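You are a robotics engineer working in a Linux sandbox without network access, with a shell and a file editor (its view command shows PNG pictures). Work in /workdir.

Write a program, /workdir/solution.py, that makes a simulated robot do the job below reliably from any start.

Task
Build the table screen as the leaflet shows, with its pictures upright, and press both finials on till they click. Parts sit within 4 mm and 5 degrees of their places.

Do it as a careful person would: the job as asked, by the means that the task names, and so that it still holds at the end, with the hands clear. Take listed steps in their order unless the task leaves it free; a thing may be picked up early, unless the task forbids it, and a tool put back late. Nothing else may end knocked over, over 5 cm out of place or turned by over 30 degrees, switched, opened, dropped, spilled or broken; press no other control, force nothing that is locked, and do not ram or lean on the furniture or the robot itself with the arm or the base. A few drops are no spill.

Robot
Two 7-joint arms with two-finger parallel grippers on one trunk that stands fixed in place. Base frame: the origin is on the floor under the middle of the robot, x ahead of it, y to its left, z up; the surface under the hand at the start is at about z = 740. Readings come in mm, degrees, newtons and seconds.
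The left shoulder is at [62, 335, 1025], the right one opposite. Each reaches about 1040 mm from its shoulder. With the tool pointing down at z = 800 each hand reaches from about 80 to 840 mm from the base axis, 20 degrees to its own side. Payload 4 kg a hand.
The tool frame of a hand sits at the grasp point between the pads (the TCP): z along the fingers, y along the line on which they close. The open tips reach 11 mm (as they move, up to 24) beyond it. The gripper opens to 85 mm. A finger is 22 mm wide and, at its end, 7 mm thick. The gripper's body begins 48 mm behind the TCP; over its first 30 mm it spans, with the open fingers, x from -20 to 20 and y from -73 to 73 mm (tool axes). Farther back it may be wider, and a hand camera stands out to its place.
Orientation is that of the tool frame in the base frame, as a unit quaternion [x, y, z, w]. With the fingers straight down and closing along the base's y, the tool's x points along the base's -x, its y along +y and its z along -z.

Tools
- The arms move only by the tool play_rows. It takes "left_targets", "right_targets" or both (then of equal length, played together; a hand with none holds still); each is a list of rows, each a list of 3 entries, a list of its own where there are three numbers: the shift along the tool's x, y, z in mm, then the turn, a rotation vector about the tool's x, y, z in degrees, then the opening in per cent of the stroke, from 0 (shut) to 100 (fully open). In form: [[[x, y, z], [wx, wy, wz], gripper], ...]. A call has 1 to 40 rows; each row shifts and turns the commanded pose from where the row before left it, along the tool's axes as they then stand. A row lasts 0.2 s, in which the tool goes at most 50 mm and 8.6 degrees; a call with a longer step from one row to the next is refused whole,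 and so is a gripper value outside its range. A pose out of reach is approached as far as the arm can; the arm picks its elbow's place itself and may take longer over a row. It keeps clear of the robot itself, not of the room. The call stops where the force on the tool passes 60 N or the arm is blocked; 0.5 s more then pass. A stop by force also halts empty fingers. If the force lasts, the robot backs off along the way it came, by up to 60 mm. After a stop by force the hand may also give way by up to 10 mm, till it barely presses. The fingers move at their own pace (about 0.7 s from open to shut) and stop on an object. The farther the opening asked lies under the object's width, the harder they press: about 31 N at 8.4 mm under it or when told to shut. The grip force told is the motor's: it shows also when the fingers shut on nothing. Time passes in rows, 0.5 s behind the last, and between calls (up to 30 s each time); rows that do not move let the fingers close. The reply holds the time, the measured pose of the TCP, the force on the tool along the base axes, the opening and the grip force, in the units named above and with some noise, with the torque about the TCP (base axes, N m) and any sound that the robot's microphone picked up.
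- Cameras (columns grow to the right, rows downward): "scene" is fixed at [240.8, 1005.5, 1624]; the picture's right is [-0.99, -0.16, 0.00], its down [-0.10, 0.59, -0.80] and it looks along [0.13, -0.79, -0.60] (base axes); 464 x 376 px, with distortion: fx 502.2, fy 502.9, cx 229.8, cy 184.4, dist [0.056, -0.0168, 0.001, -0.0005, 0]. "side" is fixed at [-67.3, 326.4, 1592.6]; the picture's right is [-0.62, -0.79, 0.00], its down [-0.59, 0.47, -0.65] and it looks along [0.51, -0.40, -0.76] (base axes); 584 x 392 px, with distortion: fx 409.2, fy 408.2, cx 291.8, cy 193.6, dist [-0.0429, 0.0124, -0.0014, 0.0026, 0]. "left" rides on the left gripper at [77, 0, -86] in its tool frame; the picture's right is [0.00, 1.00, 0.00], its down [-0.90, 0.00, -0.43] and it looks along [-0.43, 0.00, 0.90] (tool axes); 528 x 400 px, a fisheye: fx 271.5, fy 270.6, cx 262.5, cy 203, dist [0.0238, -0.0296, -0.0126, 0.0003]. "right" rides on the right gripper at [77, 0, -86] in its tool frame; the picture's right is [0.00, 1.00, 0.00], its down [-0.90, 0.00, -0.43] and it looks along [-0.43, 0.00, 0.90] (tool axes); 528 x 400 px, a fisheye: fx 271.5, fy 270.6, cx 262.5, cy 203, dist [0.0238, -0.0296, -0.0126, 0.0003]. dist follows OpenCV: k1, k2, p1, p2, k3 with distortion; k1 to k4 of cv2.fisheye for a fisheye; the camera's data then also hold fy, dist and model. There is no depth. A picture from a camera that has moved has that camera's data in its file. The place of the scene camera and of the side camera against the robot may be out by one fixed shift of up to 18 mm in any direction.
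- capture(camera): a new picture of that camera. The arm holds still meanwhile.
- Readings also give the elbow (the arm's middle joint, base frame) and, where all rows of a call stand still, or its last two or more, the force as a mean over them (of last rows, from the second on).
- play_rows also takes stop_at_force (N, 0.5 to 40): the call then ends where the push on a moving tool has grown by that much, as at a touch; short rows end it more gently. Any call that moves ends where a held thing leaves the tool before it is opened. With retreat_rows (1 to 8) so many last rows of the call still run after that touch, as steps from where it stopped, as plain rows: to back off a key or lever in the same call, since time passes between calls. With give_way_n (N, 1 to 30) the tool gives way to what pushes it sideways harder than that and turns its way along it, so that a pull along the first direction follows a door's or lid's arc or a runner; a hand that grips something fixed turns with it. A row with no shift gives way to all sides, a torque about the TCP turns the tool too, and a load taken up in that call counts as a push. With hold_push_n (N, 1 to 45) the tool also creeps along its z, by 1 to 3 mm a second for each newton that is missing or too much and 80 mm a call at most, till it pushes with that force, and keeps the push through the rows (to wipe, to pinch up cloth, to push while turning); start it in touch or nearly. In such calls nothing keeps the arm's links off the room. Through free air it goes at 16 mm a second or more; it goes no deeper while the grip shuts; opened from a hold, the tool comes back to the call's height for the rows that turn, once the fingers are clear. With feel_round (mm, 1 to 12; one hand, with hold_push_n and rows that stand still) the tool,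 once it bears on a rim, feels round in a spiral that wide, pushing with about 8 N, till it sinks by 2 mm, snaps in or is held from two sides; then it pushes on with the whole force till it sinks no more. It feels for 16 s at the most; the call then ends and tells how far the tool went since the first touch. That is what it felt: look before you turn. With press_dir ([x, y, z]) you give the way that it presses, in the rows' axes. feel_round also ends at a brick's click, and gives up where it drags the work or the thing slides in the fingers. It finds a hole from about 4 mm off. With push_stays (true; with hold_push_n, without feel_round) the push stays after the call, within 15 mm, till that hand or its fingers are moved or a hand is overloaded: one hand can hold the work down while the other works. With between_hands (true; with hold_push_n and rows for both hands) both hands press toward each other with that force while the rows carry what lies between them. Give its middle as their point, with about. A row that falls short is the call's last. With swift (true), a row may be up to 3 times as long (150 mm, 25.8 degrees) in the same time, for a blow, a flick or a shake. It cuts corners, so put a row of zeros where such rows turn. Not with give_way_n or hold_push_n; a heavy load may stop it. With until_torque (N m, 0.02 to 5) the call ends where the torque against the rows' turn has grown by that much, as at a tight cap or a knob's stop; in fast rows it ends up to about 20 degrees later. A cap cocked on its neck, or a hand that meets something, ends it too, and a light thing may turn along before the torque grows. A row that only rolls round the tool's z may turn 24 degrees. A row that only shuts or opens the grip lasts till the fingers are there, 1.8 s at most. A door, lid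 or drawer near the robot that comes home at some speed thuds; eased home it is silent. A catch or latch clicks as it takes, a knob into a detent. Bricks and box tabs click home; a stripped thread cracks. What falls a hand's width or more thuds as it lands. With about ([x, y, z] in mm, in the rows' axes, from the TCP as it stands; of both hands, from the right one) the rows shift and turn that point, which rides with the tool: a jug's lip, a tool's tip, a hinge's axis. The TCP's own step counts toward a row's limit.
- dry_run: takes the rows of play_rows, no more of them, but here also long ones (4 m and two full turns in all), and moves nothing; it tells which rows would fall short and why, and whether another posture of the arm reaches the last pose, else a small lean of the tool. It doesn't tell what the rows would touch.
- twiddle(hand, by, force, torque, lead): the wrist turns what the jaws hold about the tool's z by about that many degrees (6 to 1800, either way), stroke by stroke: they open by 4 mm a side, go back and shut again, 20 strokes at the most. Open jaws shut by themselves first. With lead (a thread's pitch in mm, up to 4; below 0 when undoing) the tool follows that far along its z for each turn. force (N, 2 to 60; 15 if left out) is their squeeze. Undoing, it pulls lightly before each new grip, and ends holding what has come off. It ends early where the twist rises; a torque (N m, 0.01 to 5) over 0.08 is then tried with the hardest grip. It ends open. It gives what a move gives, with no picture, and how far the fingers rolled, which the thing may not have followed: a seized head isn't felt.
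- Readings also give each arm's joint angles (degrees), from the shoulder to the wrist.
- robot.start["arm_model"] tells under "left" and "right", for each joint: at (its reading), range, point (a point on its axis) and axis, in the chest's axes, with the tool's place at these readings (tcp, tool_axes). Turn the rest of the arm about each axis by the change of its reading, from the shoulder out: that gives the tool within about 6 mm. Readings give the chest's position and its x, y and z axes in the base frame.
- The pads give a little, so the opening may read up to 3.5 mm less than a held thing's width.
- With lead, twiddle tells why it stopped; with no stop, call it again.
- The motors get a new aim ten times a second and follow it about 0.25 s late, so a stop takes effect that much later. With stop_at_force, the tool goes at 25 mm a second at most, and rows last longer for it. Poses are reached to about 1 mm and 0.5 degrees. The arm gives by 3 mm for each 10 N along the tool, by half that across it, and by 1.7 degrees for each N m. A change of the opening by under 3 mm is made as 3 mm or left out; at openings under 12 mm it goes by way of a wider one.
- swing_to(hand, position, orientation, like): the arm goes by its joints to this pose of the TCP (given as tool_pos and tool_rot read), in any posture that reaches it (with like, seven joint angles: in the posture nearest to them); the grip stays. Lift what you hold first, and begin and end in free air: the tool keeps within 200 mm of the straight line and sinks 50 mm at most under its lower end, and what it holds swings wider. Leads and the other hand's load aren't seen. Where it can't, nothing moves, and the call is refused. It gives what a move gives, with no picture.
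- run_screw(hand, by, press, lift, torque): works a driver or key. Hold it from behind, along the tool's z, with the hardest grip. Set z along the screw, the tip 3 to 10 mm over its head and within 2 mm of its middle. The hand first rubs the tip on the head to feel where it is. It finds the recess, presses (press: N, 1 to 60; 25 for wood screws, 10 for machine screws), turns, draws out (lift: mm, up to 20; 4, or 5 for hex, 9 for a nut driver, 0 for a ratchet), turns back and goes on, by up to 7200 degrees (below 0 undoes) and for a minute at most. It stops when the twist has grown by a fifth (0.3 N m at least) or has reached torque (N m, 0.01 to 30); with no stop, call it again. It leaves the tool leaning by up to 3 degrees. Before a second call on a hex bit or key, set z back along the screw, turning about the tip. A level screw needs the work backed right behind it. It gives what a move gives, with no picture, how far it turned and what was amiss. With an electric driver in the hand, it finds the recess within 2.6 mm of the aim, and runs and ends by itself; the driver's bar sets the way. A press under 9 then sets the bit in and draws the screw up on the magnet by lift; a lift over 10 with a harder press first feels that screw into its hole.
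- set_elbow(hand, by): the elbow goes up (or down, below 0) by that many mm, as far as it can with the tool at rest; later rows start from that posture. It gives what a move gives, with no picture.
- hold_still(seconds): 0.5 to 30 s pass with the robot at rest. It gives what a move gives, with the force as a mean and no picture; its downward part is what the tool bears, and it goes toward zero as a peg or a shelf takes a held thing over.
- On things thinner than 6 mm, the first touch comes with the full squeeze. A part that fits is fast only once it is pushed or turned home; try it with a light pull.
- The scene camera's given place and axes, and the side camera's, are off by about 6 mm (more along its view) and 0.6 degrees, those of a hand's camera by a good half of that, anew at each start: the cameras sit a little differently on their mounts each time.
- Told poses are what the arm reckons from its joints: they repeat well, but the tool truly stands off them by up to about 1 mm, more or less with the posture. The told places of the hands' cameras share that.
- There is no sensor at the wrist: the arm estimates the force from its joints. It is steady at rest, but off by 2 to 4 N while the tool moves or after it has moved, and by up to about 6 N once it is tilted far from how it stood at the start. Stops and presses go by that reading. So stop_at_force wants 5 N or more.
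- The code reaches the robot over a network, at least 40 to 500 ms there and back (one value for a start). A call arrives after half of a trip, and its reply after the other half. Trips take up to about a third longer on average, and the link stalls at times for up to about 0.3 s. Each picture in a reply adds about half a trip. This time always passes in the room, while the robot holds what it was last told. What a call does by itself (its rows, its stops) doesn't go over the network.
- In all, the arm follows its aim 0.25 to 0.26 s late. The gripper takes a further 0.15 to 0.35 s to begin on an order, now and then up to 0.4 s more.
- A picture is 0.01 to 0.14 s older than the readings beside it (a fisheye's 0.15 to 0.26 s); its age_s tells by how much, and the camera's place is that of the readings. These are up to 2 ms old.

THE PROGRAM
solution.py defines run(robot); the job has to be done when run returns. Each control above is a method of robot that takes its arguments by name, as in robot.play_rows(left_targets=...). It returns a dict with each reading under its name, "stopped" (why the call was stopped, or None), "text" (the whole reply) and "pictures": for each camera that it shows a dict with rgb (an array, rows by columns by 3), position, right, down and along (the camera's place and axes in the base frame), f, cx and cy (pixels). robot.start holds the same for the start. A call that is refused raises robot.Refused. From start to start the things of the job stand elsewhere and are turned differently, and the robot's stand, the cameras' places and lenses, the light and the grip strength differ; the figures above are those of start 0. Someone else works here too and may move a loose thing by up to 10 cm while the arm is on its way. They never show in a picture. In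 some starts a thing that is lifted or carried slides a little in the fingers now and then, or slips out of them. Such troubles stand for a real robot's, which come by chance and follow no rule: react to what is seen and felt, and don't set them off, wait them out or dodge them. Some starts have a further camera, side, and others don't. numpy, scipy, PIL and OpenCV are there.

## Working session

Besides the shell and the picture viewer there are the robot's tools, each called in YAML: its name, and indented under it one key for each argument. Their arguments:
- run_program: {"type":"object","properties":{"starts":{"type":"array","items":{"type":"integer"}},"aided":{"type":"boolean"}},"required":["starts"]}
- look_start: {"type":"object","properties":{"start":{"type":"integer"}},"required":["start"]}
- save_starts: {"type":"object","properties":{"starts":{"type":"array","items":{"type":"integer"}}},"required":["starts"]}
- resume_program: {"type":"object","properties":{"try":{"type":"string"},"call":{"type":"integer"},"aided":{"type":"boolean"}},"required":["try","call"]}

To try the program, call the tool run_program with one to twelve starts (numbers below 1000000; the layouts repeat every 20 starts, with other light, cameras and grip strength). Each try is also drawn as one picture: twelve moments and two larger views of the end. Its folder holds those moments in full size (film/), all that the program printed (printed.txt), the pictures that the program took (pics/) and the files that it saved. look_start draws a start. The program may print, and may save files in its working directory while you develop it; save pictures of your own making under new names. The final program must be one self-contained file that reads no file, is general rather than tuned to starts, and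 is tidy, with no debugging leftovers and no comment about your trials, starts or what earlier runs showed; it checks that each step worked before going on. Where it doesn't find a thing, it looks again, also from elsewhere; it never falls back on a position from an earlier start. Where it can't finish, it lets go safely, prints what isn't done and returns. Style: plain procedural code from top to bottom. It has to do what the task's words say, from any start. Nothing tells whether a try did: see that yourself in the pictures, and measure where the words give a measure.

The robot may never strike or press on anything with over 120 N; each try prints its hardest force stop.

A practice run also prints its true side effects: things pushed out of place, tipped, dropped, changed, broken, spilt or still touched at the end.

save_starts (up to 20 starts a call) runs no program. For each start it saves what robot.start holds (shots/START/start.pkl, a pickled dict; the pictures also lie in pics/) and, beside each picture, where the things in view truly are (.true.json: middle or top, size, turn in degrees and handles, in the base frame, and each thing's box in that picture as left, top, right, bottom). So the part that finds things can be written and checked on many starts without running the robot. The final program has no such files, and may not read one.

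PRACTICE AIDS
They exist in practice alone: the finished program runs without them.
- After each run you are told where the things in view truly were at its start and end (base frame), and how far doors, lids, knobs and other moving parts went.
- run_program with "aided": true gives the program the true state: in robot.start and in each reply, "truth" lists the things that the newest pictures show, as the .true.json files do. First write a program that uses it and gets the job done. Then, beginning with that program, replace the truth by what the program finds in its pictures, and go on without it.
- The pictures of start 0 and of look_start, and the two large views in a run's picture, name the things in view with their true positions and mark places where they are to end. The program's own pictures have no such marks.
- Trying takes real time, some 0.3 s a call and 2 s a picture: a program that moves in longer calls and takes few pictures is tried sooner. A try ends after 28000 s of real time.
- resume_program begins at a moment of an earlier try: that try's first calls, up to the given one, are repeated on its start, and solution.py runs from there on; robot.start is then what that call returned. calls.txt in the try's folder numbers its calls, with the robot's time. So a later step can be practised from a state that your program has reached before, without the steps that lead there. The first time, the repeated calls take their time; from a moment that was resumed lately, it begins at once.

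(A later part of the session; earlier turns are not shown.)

```bash
cd /workdir && cat src/c_motion.py src/d_finding.py
```

```text
# ---------------------------------------------------------------- the arms

DOWN = turn(y=180)
arms = {}
scene = []
sounds = []


class Trouble(Exception):
    """A step did not work out; it may be tried again."""


def tool_at(x, y, z, yaw=0.0, lean=0.0):
    """A tool that points down, turned by yaw, then leant towards its camera's side."""
    return shift(x, y, z) @ turn(z=yaw) @ turn(y=lean) @ DOWN


def wrist_at(tool):
    return tool[:3, 3] - 310 * tool[:3, 2]


def set_up_arms(start):
    chest = shift(*start["chest position"])
    chest[:3, :3] = np.array(start["chest axes"]).T
    for hand in HANDS:
        model = start["arm_model"][hand]
        tool = shift(*model["tcp"])
        tool[:3, :3] = np.array(model["tool_axes"]).T
        arms[hand] = {"zero": np.array(model["at"]), "range": np.array(model["range"]), "tool": chest @ tool,
                      "points": carry(chest, np.array(model["point"])),
                      "axes": unit(np.array(model["axis"]) @ chest[:3, :3].T),
                      "opening": 85.0, "held": None, "grip": None, "lens": np.eye(4), "bias": np.zeros(3)}
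    take_readings(start)
    for hand, arm in arms.items():
        arm["aim"] = arm["pose"]
        view = make_view(start["pictures"][hand], hand, arm["pose"], arm["width"])
        arm["fingers"] = inverse(view["told"]) @ arm["pose"]


def take_readings(reply):
    for hand, arm in arms.items():
        arm["pose"] = shift(*reply[hand + "_tool_pos"])
        arm["pose"][:3, :3] = Rotation.from_quat(reply[hand + "_tool_rot"]).as_matrix()
        arm["joints"] = np.array(reply[hand + "_joint angles"])
        arm["width"] = float(np.clip(reply[hand + "_gripper_width"], 0, 86))
        arm["force"] = np.array(reply[hand + "_ft_force"])
    return reply


def where(hand):
    """The pose of the hand as its camera sees the world."""
    return shift(*-arms[hand]["bias"]) @ arms[hand]["pose"]


def aimed(hand):
    return shift(*-arms[hand]["bias"]) @ arms[hand]["aim"]


def forward(hand, joints):
    """The tool's pose at these joint angles, and a point on and the direction of each joint's axis."""
    arm = arms[hand]
    rotation, offset, points, axes = np.eye(3), np.zeros(3), [], []
    for point, axis, angle in zip(arm["points"], arm["axes"], np.radians(joints - arm["zero"])):
        points.append(rotation @ point + offset)
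        axes.append(rotation @ axis)
        rotation = rotation @ cv2.Rodrigues(axis * angle)[0]
        offset = points[-1] - rotation @ point
    tool = shift(*offset)
    tool[:3, :3] = rotation
    return tool @ arm["tool"], np.array(points), np.array(axes)


def solve(hand, pose, joints):
    """Joint angles for a pose near the given ones, with the third joint as it is; None if there are none."""
    joints, free = np.array(joints, float), [0, 1, 3, 4, 5, 6]
    for _ in range(25):
        tool, points, axes = forward(hand, joints)
        spin = Rotation.from_matrix(pose[:3, :3] @ tool[:3, :3].T).as_rotvec()
        error = np.r_[wrist_at(pose) - wrist_at(tool), 100 * spin]
        if np.linalg.norm(error) < 0.5:
            return (joints + 180) % 360 - 180
        slopes = np.c_[np.cross(axes, wrist_at(tool) - points), 100 * axes][free].T
        change = np.degrees(np.linalg.solve(slopes.T @ slopes + 20 * np.eye(6), slopes.T @ error))
        joints[free] += change * min(1.0, 40 / abs(change).max())
    return None


def limbs(hand, joints):
    _, points, axes = forward(hand, joints)
    return [thing("upper arm", frame(points[1], points[3] - points[1], axes[3])),
            thing("forearm", frame(points[3], points[5] - points[3], axes[3]))]


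def comfortable(hand, joints, others, margin=7.0):
    """Clear of the joints' stops, of singular postures and of others, with the elbow high."""
    if joints is None:
        return False
    limits = arms[hand]["range"]
    if (joints < limits[:, 0] + margin).any() or (joints > limits[:, 1] - margin).any() or min(
            joints[3] - 10, abs(joints[5])) < margin:
        return False
    upper, fore = limbs(hand, joints)
    rise = upper["pose"][:3, 2]
    return rise[2] > 0.15 and rise[0] > -0.15 and min(clearance(upper, others), clearance(fore, others)) > 8 + margin


def postures(hand, poses, others):
    """Comfortable joint angles for the first of some poses from which the rest can be reached as well."""
    arm = arms[hand]
    wrist = wrist_at(poses[0]) - arm["points"][1]
    if not 245 < np.linalg.norm(wrist) < 725 or any(
            np.linalg.norm((wrist_at(pose) - arms[OTHER[hand]]["points"][1])[:2]) < 270 for pose in poses):
        return
    for swivel in (0, -25, 25, -50, 50, -75, 75):
        seed = np.array([heading(wrist) * arm["axes"][0, 2], 30, swivel, 90, 0, 60, 0])
        joints = solve(hand, poses[0], seed)
        if joints is None:
            continue
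        flipped = (joints + [0, 0, 0, 0, 180, -2 * joints[5], 180] + 180) % 360 - 180
        for choice in sorted((joints, flipped), key=lambda angles: abs(angles[4])):
            if abs(choice[4]) < 135 and comfortable(hand, choice, others) and all(
                    comfortable(hand, later, others) and abs(later - choice).max() < 70
                    for later in (solve(hand, pose, choice) for pose in poses[1:])):
                yield choice


def strain(hand, poses, others):
    """How awkward it is for the arm to go through these poses; infinite if it cannot."""
    joints = next(postures(hand, poses, others), None)
    crossing = max(0, -SIDE[hand] * wrist_at(poses[0])[1] - 100)
    return np.inf if joints is None else abs(joints[2]) / 25 + max(0, abs(joints[4]) - 80) / 8 + crossing / 60


def reachable(hand, poses, others):
    return strain(hand, poses, others) < np.inf


def hand_at(pose, width):
    return {"kind": "hand", "shape": hand_shape(round(width)), "pose": pose}


def things_about(*without):
    return [item for item in scene if not among(item, without)]


def arm_parts(hand):
    return limbs(hand, arms[hand]["joints"]) + [hand_at(where(hand), arms[hand]["width"])]


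def obstacles(hand):
    """What this hand may run into: the things about, and the other arm with its load."""
    return things_about(arms[hand]["held"]) + arm_parts(OTHER[hand])


def clearance(item, others):
    """The least distance between an item and others; the other hand and the leaflet count as nearer."""
    least, middle = 45.0, middle_of(item)
    for other in others:
        if np.linalg.norm(middle_of(other) - middle) < other["shape"]["radius"] + item["shape"]["radius"] + least:
            caution = 10 if other["kind"] in ("hand", "leaflet") else 0
            least = distance_between(other, item, least + caution) - caution
    return least


def clearance_along(hand, poses, others):
    """The least distance of the hand, with its load, from others at any of these poses."""
    arm, least = arms[hand], 60.0
    for pose in poses:
        least = min(least, clearance(hand_at(pose, arm["width"]), others))
        if arm["held"]:
            least = min(least, clearance(dict(arm["held"], pose=pose @ arm["grip"]), others))
        if least < -5:
            break
    return least


def line(first, second, count):
    """Poses from after the first one up to the second."""
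    step = step_between(first, second)
    return [first @ nudge(step * (i + 1) / count) for i in range(count)]


def after_move(hand, reply):
    arm = arms[hand]
    take_readings(reply)
    sounds.extend(line for line in reply["text"].splitlines() if line.startswith("heard"))
    distance, angle = gap(arm["aim"], arm["pose"])
    if reply["stopped"] or distance > 4 or angle > 2:
        arm["aim"] = arm["pose"]
    item = arm["held"]
    if item:
        item["pose"] = where(hand) @ arm["grip"]
        if arm["width"] < 1.5:
            arm["held"], scene[:] = None, things_about(item)
            raise Trouble(f"the {item['kind']} slipped out of the {hand} hand")
    return reply


def move(robot, hand, goal, pace=30.0, **options):
    """Goes straight to a pose, by at most pace mm a row. Gives the last reply.

    The robot keeps one decimal of each row, so every row makes up for what the ones before have lost."""
    arm, start = arms[hand], arms[hand]["aim"]
    goal = shift(*arm["bias"]) @ goal
    distance, angle = gap(start, goal)
    poses = line(start, goal, int(max(distance / pace, angle / 6)) + 1)
    for first in range(0, len(poses), 40):
        rows = []
        for pose in poses[first:first + 40]:
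            step = step_between(arm["aim"], pose).round(1)
            arm["aim"] = arm["aim"] @ nudge(step)
            rows.append([step[:3].tolist(), step[3:].tolist(), min(100.0, arm["opening"] / 0.85)])
        reply = after_move(hand, robot.play_rows(**{hand + "_targets": rows}, **options))
        if reply["stopped"]:
            if "row's line" in reply["stopped"]:
                arm["aim"] = min(line(start, goal, 200), key=lambda pose: gap(pose, arm["pose"])[0])
            break
    return reply


def go(robot, hand, goal, pace=30.0, **options):
    """A straight move that has to arrive."""
    if max(gap(aimed(hand), goal)) < 0.05:
        return
    reply = move(robot, hand, goal, pace, **options)
    if not reply["stopped"] and 3 < gap(where(hand), goal)[0] < 30:
        reply = move(robot, hand, goal, 3, **options)
    if gap(where(hand), goal)[0] > 5:
        raise Trouble(f"the {hand} hand did not arrive: {reply['stopped'] or 'out of reach'}")


def set_opening(robot, hand, opening):
    arms[hand]["opening"] = opening
    row = [[0, 0, 0], [0, 0, 0], min(100.0, opening / 0.85)]
    return after_move(hand, robot.play_rows(**{hand + "_targets": [row]}))


def joint_path(first, second):
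    return np.linspace(first, second, int(abs(second - first).max() / 5) + 3)


def swing(robot, hand, first, second, goal):
    """Goes by the joints, in two halves if the tool would stray far from the straight line."""
    arm, steps = arms[hand], joint_path(first, second)
    points = np.array([forward(hand, joints)[0][:3, 3] for joints in steps])
    straight = np.linspace(points[0], points[-1], 20)
    if np.linalg.norm(points[:, None] - straight, axis=2).min(1).max() > 150 or points[:, 2].min() < straight[:, 2].min() - 30:
        halfway = (first + second) / 2
        swing(robot, hand, first, halfway, forward(hand, halfway)[0])
        swing(robot, hand, halfway, second, goal)
        return
    goal = shift(*arm["bias"]) @ goal
    reply = robot.swing_to(hand=hand, position=goal[:3, 3].tolist(), like=second.tolist(),
                           orientation=Rotation.from_matrix(goal[:3, :3]).as_quat().tolist())
    arm["aim"] = goal
    after_move(hand, reply)
    if gap(arm["pose"], goal)[0] > 8:
        raise Trouble(f"the {hand} arm's swing ended early: {reply['stopped']}")


def swing_is_clear(hand, first, second, others):
    steps = joint_path(first, second)[1:-1]
    steps = steps[np.argsort(np.arange(len(steps)) % 5, kind="stable")]
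    sags = (0, -15) if arms[hand]["held"] else (0,)
    return all(clearance_along(hand, [shift(z=sag) @ forward(hand, joints)[0] for sag in sags], others) > 18
               and all(clearance(limb, others) > 8 for limb in limbs(hand, joints)) for joints in steps)


def slide(hand, joints, first, second, others, margin):
    """The joint angles after a straight move between two poses, or None if the way is not free."""
    poses, limits = line(first, second, int(gap(first, second)[0] / 25) + 1), arms[hand]["range"]
    for pose in poses:
        before, joints = joints, solve(hand, pose, joints)
        if joints is None or abs(joints - before).max() > 40 or (joints < limits[:, 0] + 2).any() or (
                joints > limits[:, 1] - 2).any():
            return None
    return joints if clearance_along(hand, poses, others) >= margin else None


def climb(hand, pose, joints, heights, others, margin):
    """The pose and the joint angles at each height; they stay as they are where the way up ends."""
    free = True
    for height in heights:
        higher = shift(z=height - pose[2, 3]) @ pose
        if free and height > pose[2, 3]:
            angles = slide(hand, joints, pose, higher, others, margin)
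            free = angles is not None
            pose, joints = (higher, angles) if free else (pose, joints)
        yield pose, joints


def ways_to(hand, goal, then):
    """Clear ways to a pose, one for each final posture that suits the poses to follow: back along the
    fingers if need be, up no higher than needed, a swing, down."""
    arm, others = arms[hand], obstacles(hand)
    margins = [min(15, clearance_along(hand, [pose], others) - 2) for pose in (aimed(hand), goal)]
    if margins[1] < 0 or clearance_along(hand, [goal, *(() if arms[OTHER[hand]]["held"] else then)], arm_parts(OTHER[hand])) < 15:
        return
    ends = sorted(postures(hand, [goal, *then], others),
                  key=lambda joints: abs(joints - arm["joints"]).sum() + 1.5 * abs(joints[2]) + abs(joints[4]))[:4]
    for back, end in product((0, 60, 120), ends):
        start = aimed(hand) @ shift(z=-back)
        joints = slide(hand, arm["joints"], aimed(hand), start, others, margins[0]) if back else arm["joints"]
        heights = np.arange(min(start[2, 3], goal[2, 3]), 1250, 35) if joints is not None else []
        for (top, first), (above, second) in zip(climb(hand, start, joints, heights, others, margins[0]),
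                                                 climb(hand, goal, end, heights, others, margins[1])):
            if comfortable(hand, second, others, 3) and swing_is_clear(hand, first, second, others):
                yield start, top, first, second, above
                break


def is_close_by(hand, goal, then):
    """Whether a short straight move leads to a pose, in a posture that suits the poses to follow."""
    distance, angle = gap(aimed(hand), goal)
    others = obstacles(hand)
    joints = slide(hand, arms[hand]["joints"], aimed(hand), goal, others, 12) if distance < 80 and angle < 30 else None
    return joints is not None and all(comfortable(hand, solve(hand, pose, joints), others) for pose in (goal, *then))


def travel(robot, hand, goal, then=()):
    """Goes to a pose if there is a clear way. Tells whether it went."""
    if is_close_by(hand, goal, then):
        go(robot, hand, goal, 15)
        return True
    for refusals in range(3):
        way = next(islice(ways_to(hand, goal, then), refusals, None), None)
        if way is None:
            break
        start, top, first, second, above = way
        go(robot, hand, start)
        go(robot, hand, top)
        try:
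            swing(robot, hand, first, second, above)
        except robot.Refused:
            continue
        go(robot, hand, goal)
        return True
    return False


def park(robot, hand, wanted=()):
    """Takes the hand up to its own side, away from the poses that the other one wants."""
    for x, y, z in ((430, 480, 1100), (400, 350, 1100), (300, 380, 1050), (330, 620, 1100), (520, 330, 1180), (500, 200, 1180)):
        for yaw in (100, 180, 0):
            pose = tool_at(x, SIDE[hand] * y, z, SIDE[hand] * yaw)
            if clearance_along(hand, [pose], [hand_at(one, 85) for one in wanted]) > 40 and (
                    max(gap(aimed(hand), pose)) < 3 or travel(robot, hand, pose)):
                return
    raise Trouble(f"the {hand} hand has no clear way out")


def reach(robot, hand, goal, then=()):
    """Travels to a pose; if need be the other hand makes way, and this one goes by way of its own side."""
    if travel(robot, hand, goal, then):
        return
    park(robot, OTHER[hand], [goal, *then])
    if travel(robot, hand, goal, then):
        return
    park(robot, hand)
    if not travel(robot, hand, goal, then):
        raise Trouble(f"the {hand} hand has no clear way")


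def look(robot, *hands):
    """A view from each of these hands, once the arms are at rest."""
    reply = robot.hold_still(seconds=0.5)
    for hand in HANDS:
        after_move(hand, reply)
    views = []
    for hand in hands:
        arm = arms[hand]
        view = make_view(robot.capture(camera=hand)["pictures"][hand], hand, arm["pose"], arm["width"])
        view["reading"] = arm["pose"]
        views.append(corrected(view))
        arm["bias"] = arm["pose"][:3, 3] - view["gripper"]["pose"][:3, 3]
    return views


def corrected(view):
    view["pose"] = view["told"] @ arms[view["hand"]]["lens"]
    view["gripper"]["pose"] = view["pose"] @ arms[view["hand"]]["fingers"]
    return view



# ---------------------------------------------------------------- finding things

MAIN_STUFF = {"post board": FELT, "panel board": FELT, "leaflet": PAPER, "finial": BRASS,
              "narrow panel": ENAMEL, "plum panel": ENAMEL}
WHOLE_TABLE = (190, 900), (-720, 720)
BACK_OF_TABLE = (480, 1100), (-600, 600)
ON_TABLE = np.array([8, 8, 0, 0, 0, 5.0])
MATCH = 0.38
SURE_MATCH = 0.52


def grid(xs, ys, height):
    x, y = np.meshgrid(xs, ys)
    return np.dstack([x, y, np.full(x.shape, float(height))])


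def learn_table_looks(view):
    pixels = project(view, grid(np.arange(350, 650, 8), np.arange(-450, 550, 8), TABLE))
    looks = sample(view["looks"], pixels)[in_picture(view, pixels) & (pixels[..., 1] < 235)]
    low, high = np.percentile(looks[:, 2], [55, 90])
    arms[view["hand"]]["table looks"] = np.median(looks[(looks[:, 2] > low) & (looks[:, 2] < high)], axis=0)


def likeness(view, stuff):
    """For each pixel, from 0 to 1, how much it looks like this stuff."""
    _, red, yellow = (view["looks"] - arms[view["hand"]]["table looks"]).transpose(2, 0, 1)
    bright = view["looks"][..., 0] - np.percentile(view["looks"][:235, :, 0], 60)
    grey = np.minimum(-0.8 * yellow - 0.2, 2.5 - 1.5 * abs(red))
    level = {WOOD: red - 0.9, BRASS: (yellow - 0.7 * red - 1.7) / 1.5, FELT: np.minimum(grey, -1.2 * bright - 0.3),
             PAPER: np.minimum(grey, bright + 2), ENAMEL: np.maximum(-red - 0.9, -yellow - 3.5)}[stuff]
    return np.clip(level, 0, 1).astype(np.float32)


def find_wall(view):
    """The wall begins where the table's colour ends on the right."""
    ys = np.arange(-900, -380, 4)
    pixels = project(view, grid(np.arange(400, 600, 10), ys, TABLE))
    seen = in_picture(view, pixels).all(1)
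    ys, yellow = ys[seen], np.median(sample(view["looks"], pixels)[seen, :, 2], axis=1)
    rise = yellow[6:] - yellow[:-6]
    return thing("wall", shift(0, ys[rise.argmax() + 3 if rise.max() > 0.6 else 0], TABLE))


def unhidden(view, items):
    """The pixels in which neither the gripper nor one of the items shows."""
    rows, columns = view["rgb"].shape[:2]
    pixels = grid(np.arange(1.5, columns, 4), np.arange(1.5, rows, 4), 0)[..., :2]
    owner = cast(view["pose"][:3, 3], to_rays(view, pixels.reshape(-1, 2)), items + [view["gripper"]])[2]
    free = cv2.erode((owner < 0).reshape(pixels.shape[:2]).astype(np.float32), np.ones((2, 2)))
    return cv2.resize(free, (columns, rows))


def top_view(kind, rest, cell):
    """Points over and around a resting thing, with weights: above zero where its main stuff should show."""
    form = SHAPES[kind]
    pose = shift(*-carry(rest, form["middle"])[:2], -carry(rest, form["corners"])[:, 2].min()) @ rest
    span = np.arange(-form["radius"] - 4 * cell, form["radius"] + 4 * cell, cell / 2)
    points, eye = grid(span, span, 0), 1e5 * UP
    distance, stuff, _ = (a.reshape(points.shape[:2]) for a in cast(eye, unit(points.reshape(-1, 3) - eye), [thing(kind, pose)]))
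    inside = np.isin(stuff, [ENAMEL, BRASS] if kind.endswith("panel") else [MAIN_STUFF.get(kind, WOOD), DARK])
    away, nearest = distance_transform_edt(~inside, return_indices=True)
    points[..., 2] = (eye[2] - distance)[tuple(nearest)]
    inside &= points[..., 2] < 110
    around = (away > 1) & (away < 6) & (points[..., 2] < 110)
    return pose, points[inside | around], (inside / inside.sum() - 0.7 * around / around.sum())[inside | around]


def search(kind, views, area, count):
    """The poses in which a resting thing of this kind would best explain colours that nothing known explains."""
    cell = np.clip(SHAPES[kind]["radius"] / 28, 2, 10)
    xs, ys = (np.arange(*limits, cell) for limits in (BACK_OF_TABLE if kind == "leaflet" else area))
    known = [item for item in scene if item["kind"] not in ("table", *(RACKS if kind not in RACKS else ()))]
    images = [(view, likeness(view, MAIN_STUFF.get(kind, WOOD)), unhidden(view, known)) for view in views]

    @lru_cache(maxsize=None)
    def evidence(level):
        points, total, weight = grid(xs, ys, TABLE + BOARD / 2 + level * 2.5 * cell), 0.0, 0.1
        for view, like, free in images:
            pixels = project(view, points)
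            trust = sample(free, pixels) * in_picture(view, pixels) * (
                400 / np.linalg.norm(points - view["pose"][:3, 3], axis=-1)) ** 2
            total, weight = total + trust * sample(like, pixels), weight + trust
        return (total / weight).astype(np.float32)

    peaks = []
    for rest in RESTS.get(kind, [turn()]):
        pose, points, weights = top_view(kind, rest, cell)
        levels, half = np.round(points[:, 2] / (2.5 * cell)), int(np.linalg.norm(points[:, :2], axis=1).max() / cell) + 1
        for yaw in range(0, 360, 20 if kind == "finial" else 5):
            columns, rows = (np.round(carry(turn(z=yaw), points)[:, :2] / cell).astype(int) + half).T
            score = 0.0
            for level in np.unique(levels):
                kernel = np.zeros((2 * half + 1,) * 2, np.float32)
                np.add.at(kernel, (rows, columns), weights * (levels == level))
                score = score + cv2.filter2D(evidence(level), -1, kernel, borderType=cv2.BORDER_CONSTANT)
            row, column = np.unravel_index(score.argmax(), score.shape)
            peaks.append((score.max(), shift(xs[column], ys[row], TABLE) @ turn(z=yaw) @ pose))
    peaks.sort(key=lambda peak: -peak[0])
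    chosen = []
    for score, pose in peaks:
        item = thing(kind, pose)
        if score > max(0.15, 0.6 * peaks[0][0]) and len(chosen) < count and all(
                np.any(np.array(gap(likest(item, other), other)) > (30, 25)) for other in chosen):
            chosen.append(pose)
    return [laid_down(kind, pose) for pose in chosen]


def laid_down(kind, pose):
    """A pose on the table, or on a board if the thing's middle is over one."""
    middle = np.r_[carry(pose, SHAPES[kind]["middle"])[:2], TABLE + 1]
    on_board = kind in RESTS and any(distance_to(item, middle) < 0 for item in scene if item["kind"] in RACKS)
    return shift(z=BOARD * on_board) @ pose


def looseness(item, may_tilt=True):
    """A pivot in the item's middle and how far the item may be from its supposed pose."""
    if not may_tilt:
        return shift(*middle_of(item)), ON_TABLE
    pivot = item["pose"] @ shift(*item["shape"]["middle"])
    return pivot, np.array([3, 3, 3, 8, 8, 0] if item["kind"] == "finial" else [4, 4, 4, 3, 6, 6.0])


def nearest_views(views, point, count=5):
    seeing = [view for view in views if in_picture(view, project(view, point))]
    return sorted(seeing, key=lambda view: np.linalg.norm(view["pose"][:3, 3] - point))[:count]


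def best_match(kind, views, guesses, riders=()):
    """Fits a thing, with the parts that ride on it, from each guess. Gives the best, or None if it is poor.

    A part is taken to have tilted or risen from its guess only if that fits clearly better."""
    best, best_share = None, MATCH if kind in RESTS or kind == "base" else 0.25
    for pose, may_tilt in product(guesses, (False, True)[:1 + (kind in RESTS)]):
        item = thing(kind, pose)
        items = [item] + [thing(part, pose @ seat) for part, seat in riders]
        near = nearest_views(views, middle_of(item))
        if near:
            shares = fit(near, items, scene, [(items, *looseness(item, may_tilt))])
            item["share"] = (shares[0] + np.mean(shares[1:] or shares)) / 2 - 0.07 * may_tilt
            if kind == "middle rail" and abs(item["pose"][2, 2]) < 0.7:
                item["share"] -= 0.08
            if item["share"] > best_share and not any(
                    distance_to(other, middle_of(item)) < 0 for other in scene if other["kind"] in RESTS):
                best, best_share = item, item["share"]
    return best


def calibrate(views):
    """Finds how each camera truly sits on its hand, from the fingertips and from things seen from several sides."""
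    marks = [item for item in scene if item["kind"] in ("base", *RACKS)]
    tips = [{"shape": fingertip_shape(view["width"]), "pose": view["gripper"]["pose"], "view": view} for view in views]
    freedoms = [([item], None, ON_TABLE + [0, 0, 1, 0, 0, 0]) for item in marks]
    freedoms += [([view], None, [0.4, 0.4, 0.4, 0.04, 0.04, 0.04]) for view in views]
    for hand in HANDS:
        freedoms += [([view for view in views if view["hand"] == hand], None, [4, 4, 4, 0.5, 0.5, 0.5])]
        freedoms += [([tip for tip in tips if tip["view"]["hand"] == hand], None, [0.2, 0.2, 0.2, 0, 0, 0])]
    freedoms += [([tip], None, [0.2, 0.2, 0.2, 0, 0, 0]) for tip in tips]
    fit(views, marks + tips, scene, freedoms, ((14, 9, 6, 4), (4, 3, 2), (2, 2)))
    for hand, arm in arms.items():
        own = [tip for tip in tips if tip["view"]["hand"] == hand]
        arm["lens"] = nudge(np.mean([step_between(tip["view"]["told"], tip["view"]["pose"]) for tip in own], axis=0))
        arm["fingers"] = nudge(np.mean([step_between(tip["view"]["pose"], tip["pose"]) for tip in own], axis=0))
    for view in views:
        corrected(view)
    for item in marks:
        item["pose"][2, 3] = TABLE


def of_kind(kind):
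    return [item for item in scene if item["kind"] == kind]


def the_base():
    return of_kind("base")[0]


def holder():
    return next((hand for hand in HANDS if arms[hand]["held"]), None)


def seated():
    return [item for item in scene if "seat" in item]


def find_base(views, area):
    """Finds the base anew, with the parts that are on it. Tells whether it could."""
    old, parts = the_base(), seated()
    before = scene[:]
    scene[:] = things_about(old, *parts)
    guesses = [likest(thing("base", pose), old["pose"]) for pose in search("base", views, area, 2)]
    found = best_match("base", views, [old["pose"]] + guesses + [pose @ turn(z=180) for pose in guesses if parts],
                       [(part["kind"], part["seat"]) for part in parts])
    scene[:] = before
    if found:
        old["pose"] = found["pose"]
        for part in parts:
            part["pose"] = old["pose"] @ part["seat"]
    return found is not None


def find_loose(kind, views, guesses, count):
    """Adds up to so many loose parts of a kind to the scene: first where they are supposed to be, then anywhere."""
    for pose in guesses:
        item = best_match(kind, views, [pose]) if count else None
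        if item and item["share"] > SURE_MATCH:
            scene.append(item)
            count -= 1
    for _ in range(count):
        item = best_match(kind, views, guesses + search(kind, views, WHOLE_TABLE, 5))
        if item:
            scene.append(item)


def survey(robot, lean=0):
    """Looks the table over with the free hands and finds all things anew; with a part in hand, the base alone."""
    wall, views = of_kind("wall")[0], []
    for hand in HANDS:
        if where(hand)[2, 3] < 1030 or arms[hand]["held"]:
            park(robot, hand)
    unseen = thing("unseen things", shift(z=TABLE))
    scene.append(unseen)
    try:
        for hand, side in SIDE.items():
            if arms[hand]["held"]:
                continue
            set_opening(robot, hand, 85.0)
            for x, y, yaw in ((470, 130, 0), (470, 430, 0), (520, 110, 180), (520, 420, 180)):
                y = max(side * y, wall["pose"][1, 3] + 170)
                poses = [tool_at(x + lean, y, 1060, yaw + side * (lean + extra)) for extra in (0, 25, 50)]
                reach(robot, hand, next((pose for pose in poses if reachable(hand, [pose], scene)), poses[0]))
                views += look(robot, hand)
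    finally:
        scene[:] = things_about(unseen)
    if holder() is None:
        recognise(views)
    elif not find_base(views, WHOLE_TABLE):
        raise Trouble("the base is not to be seen")


def recognise(views):
    old = scene[:]
    first_time = not of_kind("base")
    scene[:] = [item for item in old if item["kind"] in ("table", "wall", "mast", "base") or "seat" in item]
    if first_time:
        scene.extend(thing("base", pose) for pose in search("base", views, WHOLE_TABLE, 1))
        calibrate(views)
    if not of_kind("base") or not find_base(views, WHOLE_TABLE):
        scene[:] = old
        raise Trouble("the base is not to be seen")
    slots = []
    for kind in ("leaflet", *RACKS):
        riders = [rider for rider in RACKS.get(kind, ()) if any(
            item["kind"] == rider[0] and "seat" not in item for item in old) or first_time]
        guesses = [item["pose"] for item in old if item["kind"] == kind] + search(kind, views, WHOLE_TABLE, 5)
        item = best_match(kind, views, guesses, riders)
        if item:
            scene.append(item)
            slots += [(part, item["pose"] @ slot) for part, slot in riders]
    if first_time:
        calibrate(views)
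    slots += [(item["kind"], item["pose"]) for item in old if item["kind"] in RESTS and "seat" not in item]
    slots += [(kind, the_base()["pose"] @ seat) for kind, seat in SEATS[len(seated()):][:not first_time]]
    for kind in ("post", "plum panel", "narrow panel", "brace", "top rail", "middle rail", "finial"):
        count = sum(part == kind for part, _ in SEATS) - len(of_kind(kind))
        find_loose(kind, views, [pose for part, pose in slots if part == kind], count)
```

```bash
cd /workdir && cat src/e_grasping.py
```

```text
# ---------------------------------------------------------------- taking hold

X, Y, Z = np.eye(3)
LEANS = (0, 8, -8, 16, -16, 30, -30)
WIDE_LEANS = (0, 15, -15, 30, -30)
# Places to hold each part: a point in it, the line on which the fingers close, the ways they may come from,
# the width there, how far the fingertips pass the point, and how the hand may lean about the closing line.
HOLDS = {
    "brace": [((-6, 0, 36), Y, [-Z], 10, (12,), LEANS + (60, -60, 90)), ((-3, 0, 32), X, [Y, -Y], 30, (3,), (0,))],
    "post": [((0, 0, 146), line, [-Z], 20, (14,), LEANS) for line in (X, Y)]
    + [((0, 0, z), line, [way, -way], 20, (7, 4), WIDE_LEANS) for z in (100, 60) for line, way in ((X, Y), (Y, X))],
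    "narrow panel": [((0, 0, 30), Y, [-Z], 6, (6, 1), LEANS)] + [((x, 0, 20), Z, [Y, -Y], 40, (1.5,), (0,)) for x in (45, -45)],
    "middle rail": [((x, 0, 7), Y, [-Z], 16.5, (4.5, 2.5), LEANS) for x in (0, 15, -15, 35, -35, 55, -55)]
    + [((x, 0, 7), Z, [Y, -Y], 14, (6,), (0,)) for x in (48, -48)],
    "plum panel": [((x, 0, 90), Y, [-Z], 6, (14,), LEANS) for x in (0, 45, -45)],
    "top rail": [((x, 0, 6), Y, [-Z], 22, (3.5, 1.5), LEANS) for x in (0, 25, -25, 55, -55)]
    + [((x, 0, 6), Z, [Y, -Y], 12, (7, 3), WIDE_LEANS[:3]) for x in (64, -64, 85, -85)],
    "finial": [((0, 0, z), Y, [X], 18, (7, 5), WIDE_LEANS) for z in (18, 15.5)] + [((0, 0, 12), Y, [-Z], 18, (9,), (0,))],
}
# A finial that lies against something is pinched lengthwise or askew, only to be laid down where there is room.
ROUGH_HOLDS = {"finial": [(14.5 * Z + aside * np.cross(X, line), line, [X], 30, (7, 5), (0,))
                          for aside in (0, 4, -4, 7, -7)
                          for line in [carry(turn(x=angle), Z) for angle in (0, 15, -15, 30, -30, 45, -45, 60, -60)]]}
STAND_OFF = 65.0


@lru_cache(maxsize=None)
def grasps(kind):
    """All the ways to hold a part, the best first: the tool's pose in the part, and the width held."""
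    found = []
    for rank, (point, closing, ways, width, bites, leans) in enumerate(HOLDS[kind] + ROUGH_HOLDS.get(kind, [])):
        for way, lean, bite, side in product(ways, leans, bites, SIDES):
            along = carry(turn(*closing * lean), way)
            pose = frame(point + along * (bite - tip_reach(width)), along, side * closing)
            if clearance(hand_at(pose, width + 12), [thing(kind, np.eye(4))]) > 2:
                cost = 3 * rank + (leans.index(lean) + 1) // 2 + bites.index(bite) + 0.5 * (pose[2, 0] < -0.5)
                found.append({"cost": cost, "pose": pose, "width": width, "point": np.array(point, float),
                              "rough": rank >= len(HOLDS[kind])})
    return sorted(found, key=lambda grasp: grasp["cost"])


def present_grasp(hand):
    return {"pose": inverse(arms[hand]["grip"]), "width": arms[hand]["width"], "rough": False}


def grasp_pose(item, grasp):
    """The tool's pose for a grasp of a part as it lies, with the fingers closing on a level line."""
    pose = item["pose"] @ grasp["pose"]
    point, closing = carry(item["pose"], grasp["point"]), pose[:3, 1]
    if abs(closing[2]) > 0.4:
        return pose
    levelling = turn(*np.degrees(np.cross(closing, unit(closing * [1, 1, 0]))))
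    return shift(*point) @ levelling @ shift(*-point) @ pose


def way_in(pose):
    return [pose @ shift(z=-back) for back in (0, 12, 25, 45, STAND_OFF)]


def room_to_take(hand, item, grasp):
    """The opening with which the hand can get at a part in this way and how awkward that is, or None."""
    pose, others = grasp_pose(item, grasp), things_about(item)
    if pose[2, 2] > -0.5 or clearance(hand_at(pose, grasp["width"]), others) < 0.8:
        return None
    for spare in (16, 10, 6):
        if all(clearance(hand_at(one, grasp["width"] + spare), others) > 1.2 for one in way_in(pose)):
            effort = strain(hand, [way_in(pose)[-1], pose, shift(z=STAND_OFF) @ pose], others)
            return (grasp["width"] + spare, effort + (16 - spare) / 4) if effort < np.inf else None
    return None


def hands_for(item):
    return HANDS if middle_of(item)[1] > 0 else HANDS[::-1]


def around(item, margin):
    return [(value - margin, value + margin) for value in middle_of(item)[:2]]


def turned_about_middle(item, rotation):
    """The change of pose that turns a part about its own middle."""
    middle = item["shape"]["middle"]
    return shift(*middle) @ rotation @ shift(*-middle)


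def variants(item, pose):
    """A finial may also lie the other way round, or lean on an edge."""
    if item["kind"] != "finial" or pose[2, 2] > 0.9:
        return [pose]
    level = frame(pose[:3, 3], pose[:3, 2], UP)
    return [pose] + [level @ turned_about_middle(item, turn(x=angle)) for angle in (180, 32, -32, 148, -148)]


def find_again(item, views, guesses, least):
    """Fits a loose part anew. Tells how far it is from where it was supposed to be; infinite if it is not found."""
    supposed = item["pose"]
    scene[:] = things_about(item)
    found = best_match(item["kind"], views, guesses())
    scene.append(item)
    if not found or found["share"] < least:
        return np.inf, np.inf
    item["pose"] = likest(found, supposed)
    return gap(*(pose @ shift(*item["shape"]["middle"]) for pose in (supposed, item["pose"])))


def look_closely(robot, hand, item):
    return find_again(item, look(robot, hand), lambda: [item["pose"]], 0.45)


def viewpoints(item):
    """Hands with three poses each from which they see a loose part close below them."""
    middle, others = middle_of(item), things_about(item)
    for height, hand, yaw in product((75, 120, 190, 280), hands_for(item), (0, 45, -45, 90, -90, 135, -135, 180)):
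        above = tool_at(*middle + height * UP, yaw)
        poses = [above, above @ shift(-77, 65), above @ shift(-77, -65)]
        eyes = [(pose @ inverse(arms[hand]["fingers"]))[:3, 3] for pose in poses]
        if (clearance_along(hand, poses + line(*poses[1:], 3), others) > 20 and strain(hand, poses, others) < 4 and all(
                cast(eye, unit(middle - eye)[None], others)[0][0] > np.linalg.norm(middle - eye) - 10 for eye in eyes)):
            yield hand, poses


def look_around(robot, item):
    """Finds a loose part anew from three sides, with no trust in how it was thought to lie."""
    def guesses():
        poses = search(item["kind"], views, around(item, 130), 5)
        return [item["pose"]] + [one for pose in poses[:1] for one in variants(item, pose)] + poses[1:]

    hand, poses = next(viewpoints(item), (None, None))
    if hand is None:
        return
    reach(robot, hand, poses[0], poses[1:])
    views = []
    for pose in poses:
        go(robot, hand, pose)
        views += look(robot, hand)
    if find_again(item, views, guesses, MATCH)[0] == np.inf:
        raise Trouble(f"the {item['kind']} is no longer where it was")


def let_go(robot, hand, opening=None, rise=0):
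    """Opens a little, rises if asked to, and draws back along the fingers."""
    arm = arms[hand]
    arm["held"] = None
    set_opening(robot, hand, opening or min(85.0, arm["width"] + 12))
    go(robot, hand, shift(z=rise) @ aimed(hand), 4)
    move(robot, hand, aimed(hand) @ shift(z=-STAND_OFF), 8, stop_at_force=10)


def close_on(robot, hand, item, grasp, pose):
    """Goes in, shuts the fingers and checks the width that they hold."""
    arm, opening = arms[hand], arms[hand]["opening"]
    try:
        go(robot, hand, pose @ shift(z=-20), 8, stop_at_force=10)
        go(robot, hand, pose, 3, stop_at_force=8)
        set_opening(robot, hand, 0)
        if not -(14 if grasp["rough"] else 3.5) < arm["width"] - grasp["width"] < 2.5:
            raise Trouble(f"the {hand} hand holds {arm['width']:.0f} mm, which is not the {item['kind']}")
    except Trouble:
        let_go(robot, hand, opening)
        raise
    arm["held"], arm["grip"], arm["first grip"] = item, inverse(grasp["pose"]), inverse(grasp["pose"])


def pick_up(robot, item, choose):
    """Takes a part with the hand and the grasp that choose() gives, chosen anew if it lies otherwise than thought."""
    kind = item["kind"]
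    unsure = kind in ("finial", "middle rail")
    for _ in range(5):
        if unsure:
            look_around(robot, item)
        hand, grasp, opening = choose()
        pose = grasp_pose(item, grasp)
        set_opening(robot, hand, opening)
        reach(robot, hand, way_in(pose)[-1], [pose, shift(z=STAND_OFF) @ pose])
        distance, angle = look_closely(robot, hand, item)
        unsure = distance > 8 or angle > 15
        if unsure and any(kind == part for slots in RACKS.values() for part, _ in slots):
            raise Trouble(f"the {kind} is no longer where it was")
        room = not unsure and room_to_take(hand, item, grasp)
        if room:
            pose = grasp_pose(item, grasp)
            if room[0] < opening:
                set_opening(robot, hand, room[0])
            go(robot, hand, pose @ shift(z=10 - STAND_OFF), 10)
            close_on(robot, hand, item, grasp, pose)
            if move(robot, hand, shift(z=55) @ pose, 5, stop_at_force=20)["stopped"]:
                move(robot, hand, pose, 2, stop_at_force=6)
                let_go(robot, hand, opening)
                raise Trouble(f"the {kind} did not come up with the hand")
            return hand, grasp
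    raise Trouble(f"the {kind} could not be made out")


def places_to_lay(hand):
    """Poses, the nearest first, in which the hand, pointing down, rests its part on a level spot with room around."""
    arm, others = arms[hand], things_about(arms[hand]["held"])
    spots = grid(np.arange(400, 660, 40), np.arange(-480, 500, 40), TABLE).reshape(-1, 3)
    for spot in spots[np.argsort(np.linalg.norm(spots - where(hand)[:3, 3], axis=1))]:
        for yaw in (0, 90, 180, -90):
            tool = tool_at(*spot, heading(-where(hand)[:3, 0]) + yaw)
            corners = carry(tool @ arm["grip"], arm["held"]["shape"]["points"][::4])
            ground = (corners[:, None] + grid((-30, 0, 30), (-30, 0, 30), 0).reshape(-1, 3)).reshape(-1, 3)
            ground[:, 2], eye = TABLE, spot + 1e5 * UP
            heights = eye[2] - cast(eye, unit(ground - eye), others)[0]
            pose = shift(z=heights.max() + 0.3 - corners[:, 2].min()) @ tool
            if np.ptp(heights) < 1 and heights.max() < TABLE + BOARD + 1 and clearance(
                    hand_at(pose, arm["width"] + 12), others) > 0.5 and reachable(hand, way_in(pose)[::-4], others):
                yield pose


def lay_down(robot, hand, suits):
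    """Lays the held part down, if possible at a place that suits."""
    item, grip = arms[hand]["held"], arms[hand]["grip"]
    held_at = item["pose"]
    places = list(islice(places_to_lay(hand), 40))
    if not places:
        raise Trouble(f"there is no room to lay the {item['kind']} down")
    for pose in places + places[:1]:
        item["pose"] = pose @ grip
        if suits():
            break
    item["pose"] = held_at
    reach(robot, hand, shift(z=45) @ pose, [pose])
    move(robot, hand, pose, 3, stop_at_force=8)
    let_go(robot, hand)
```

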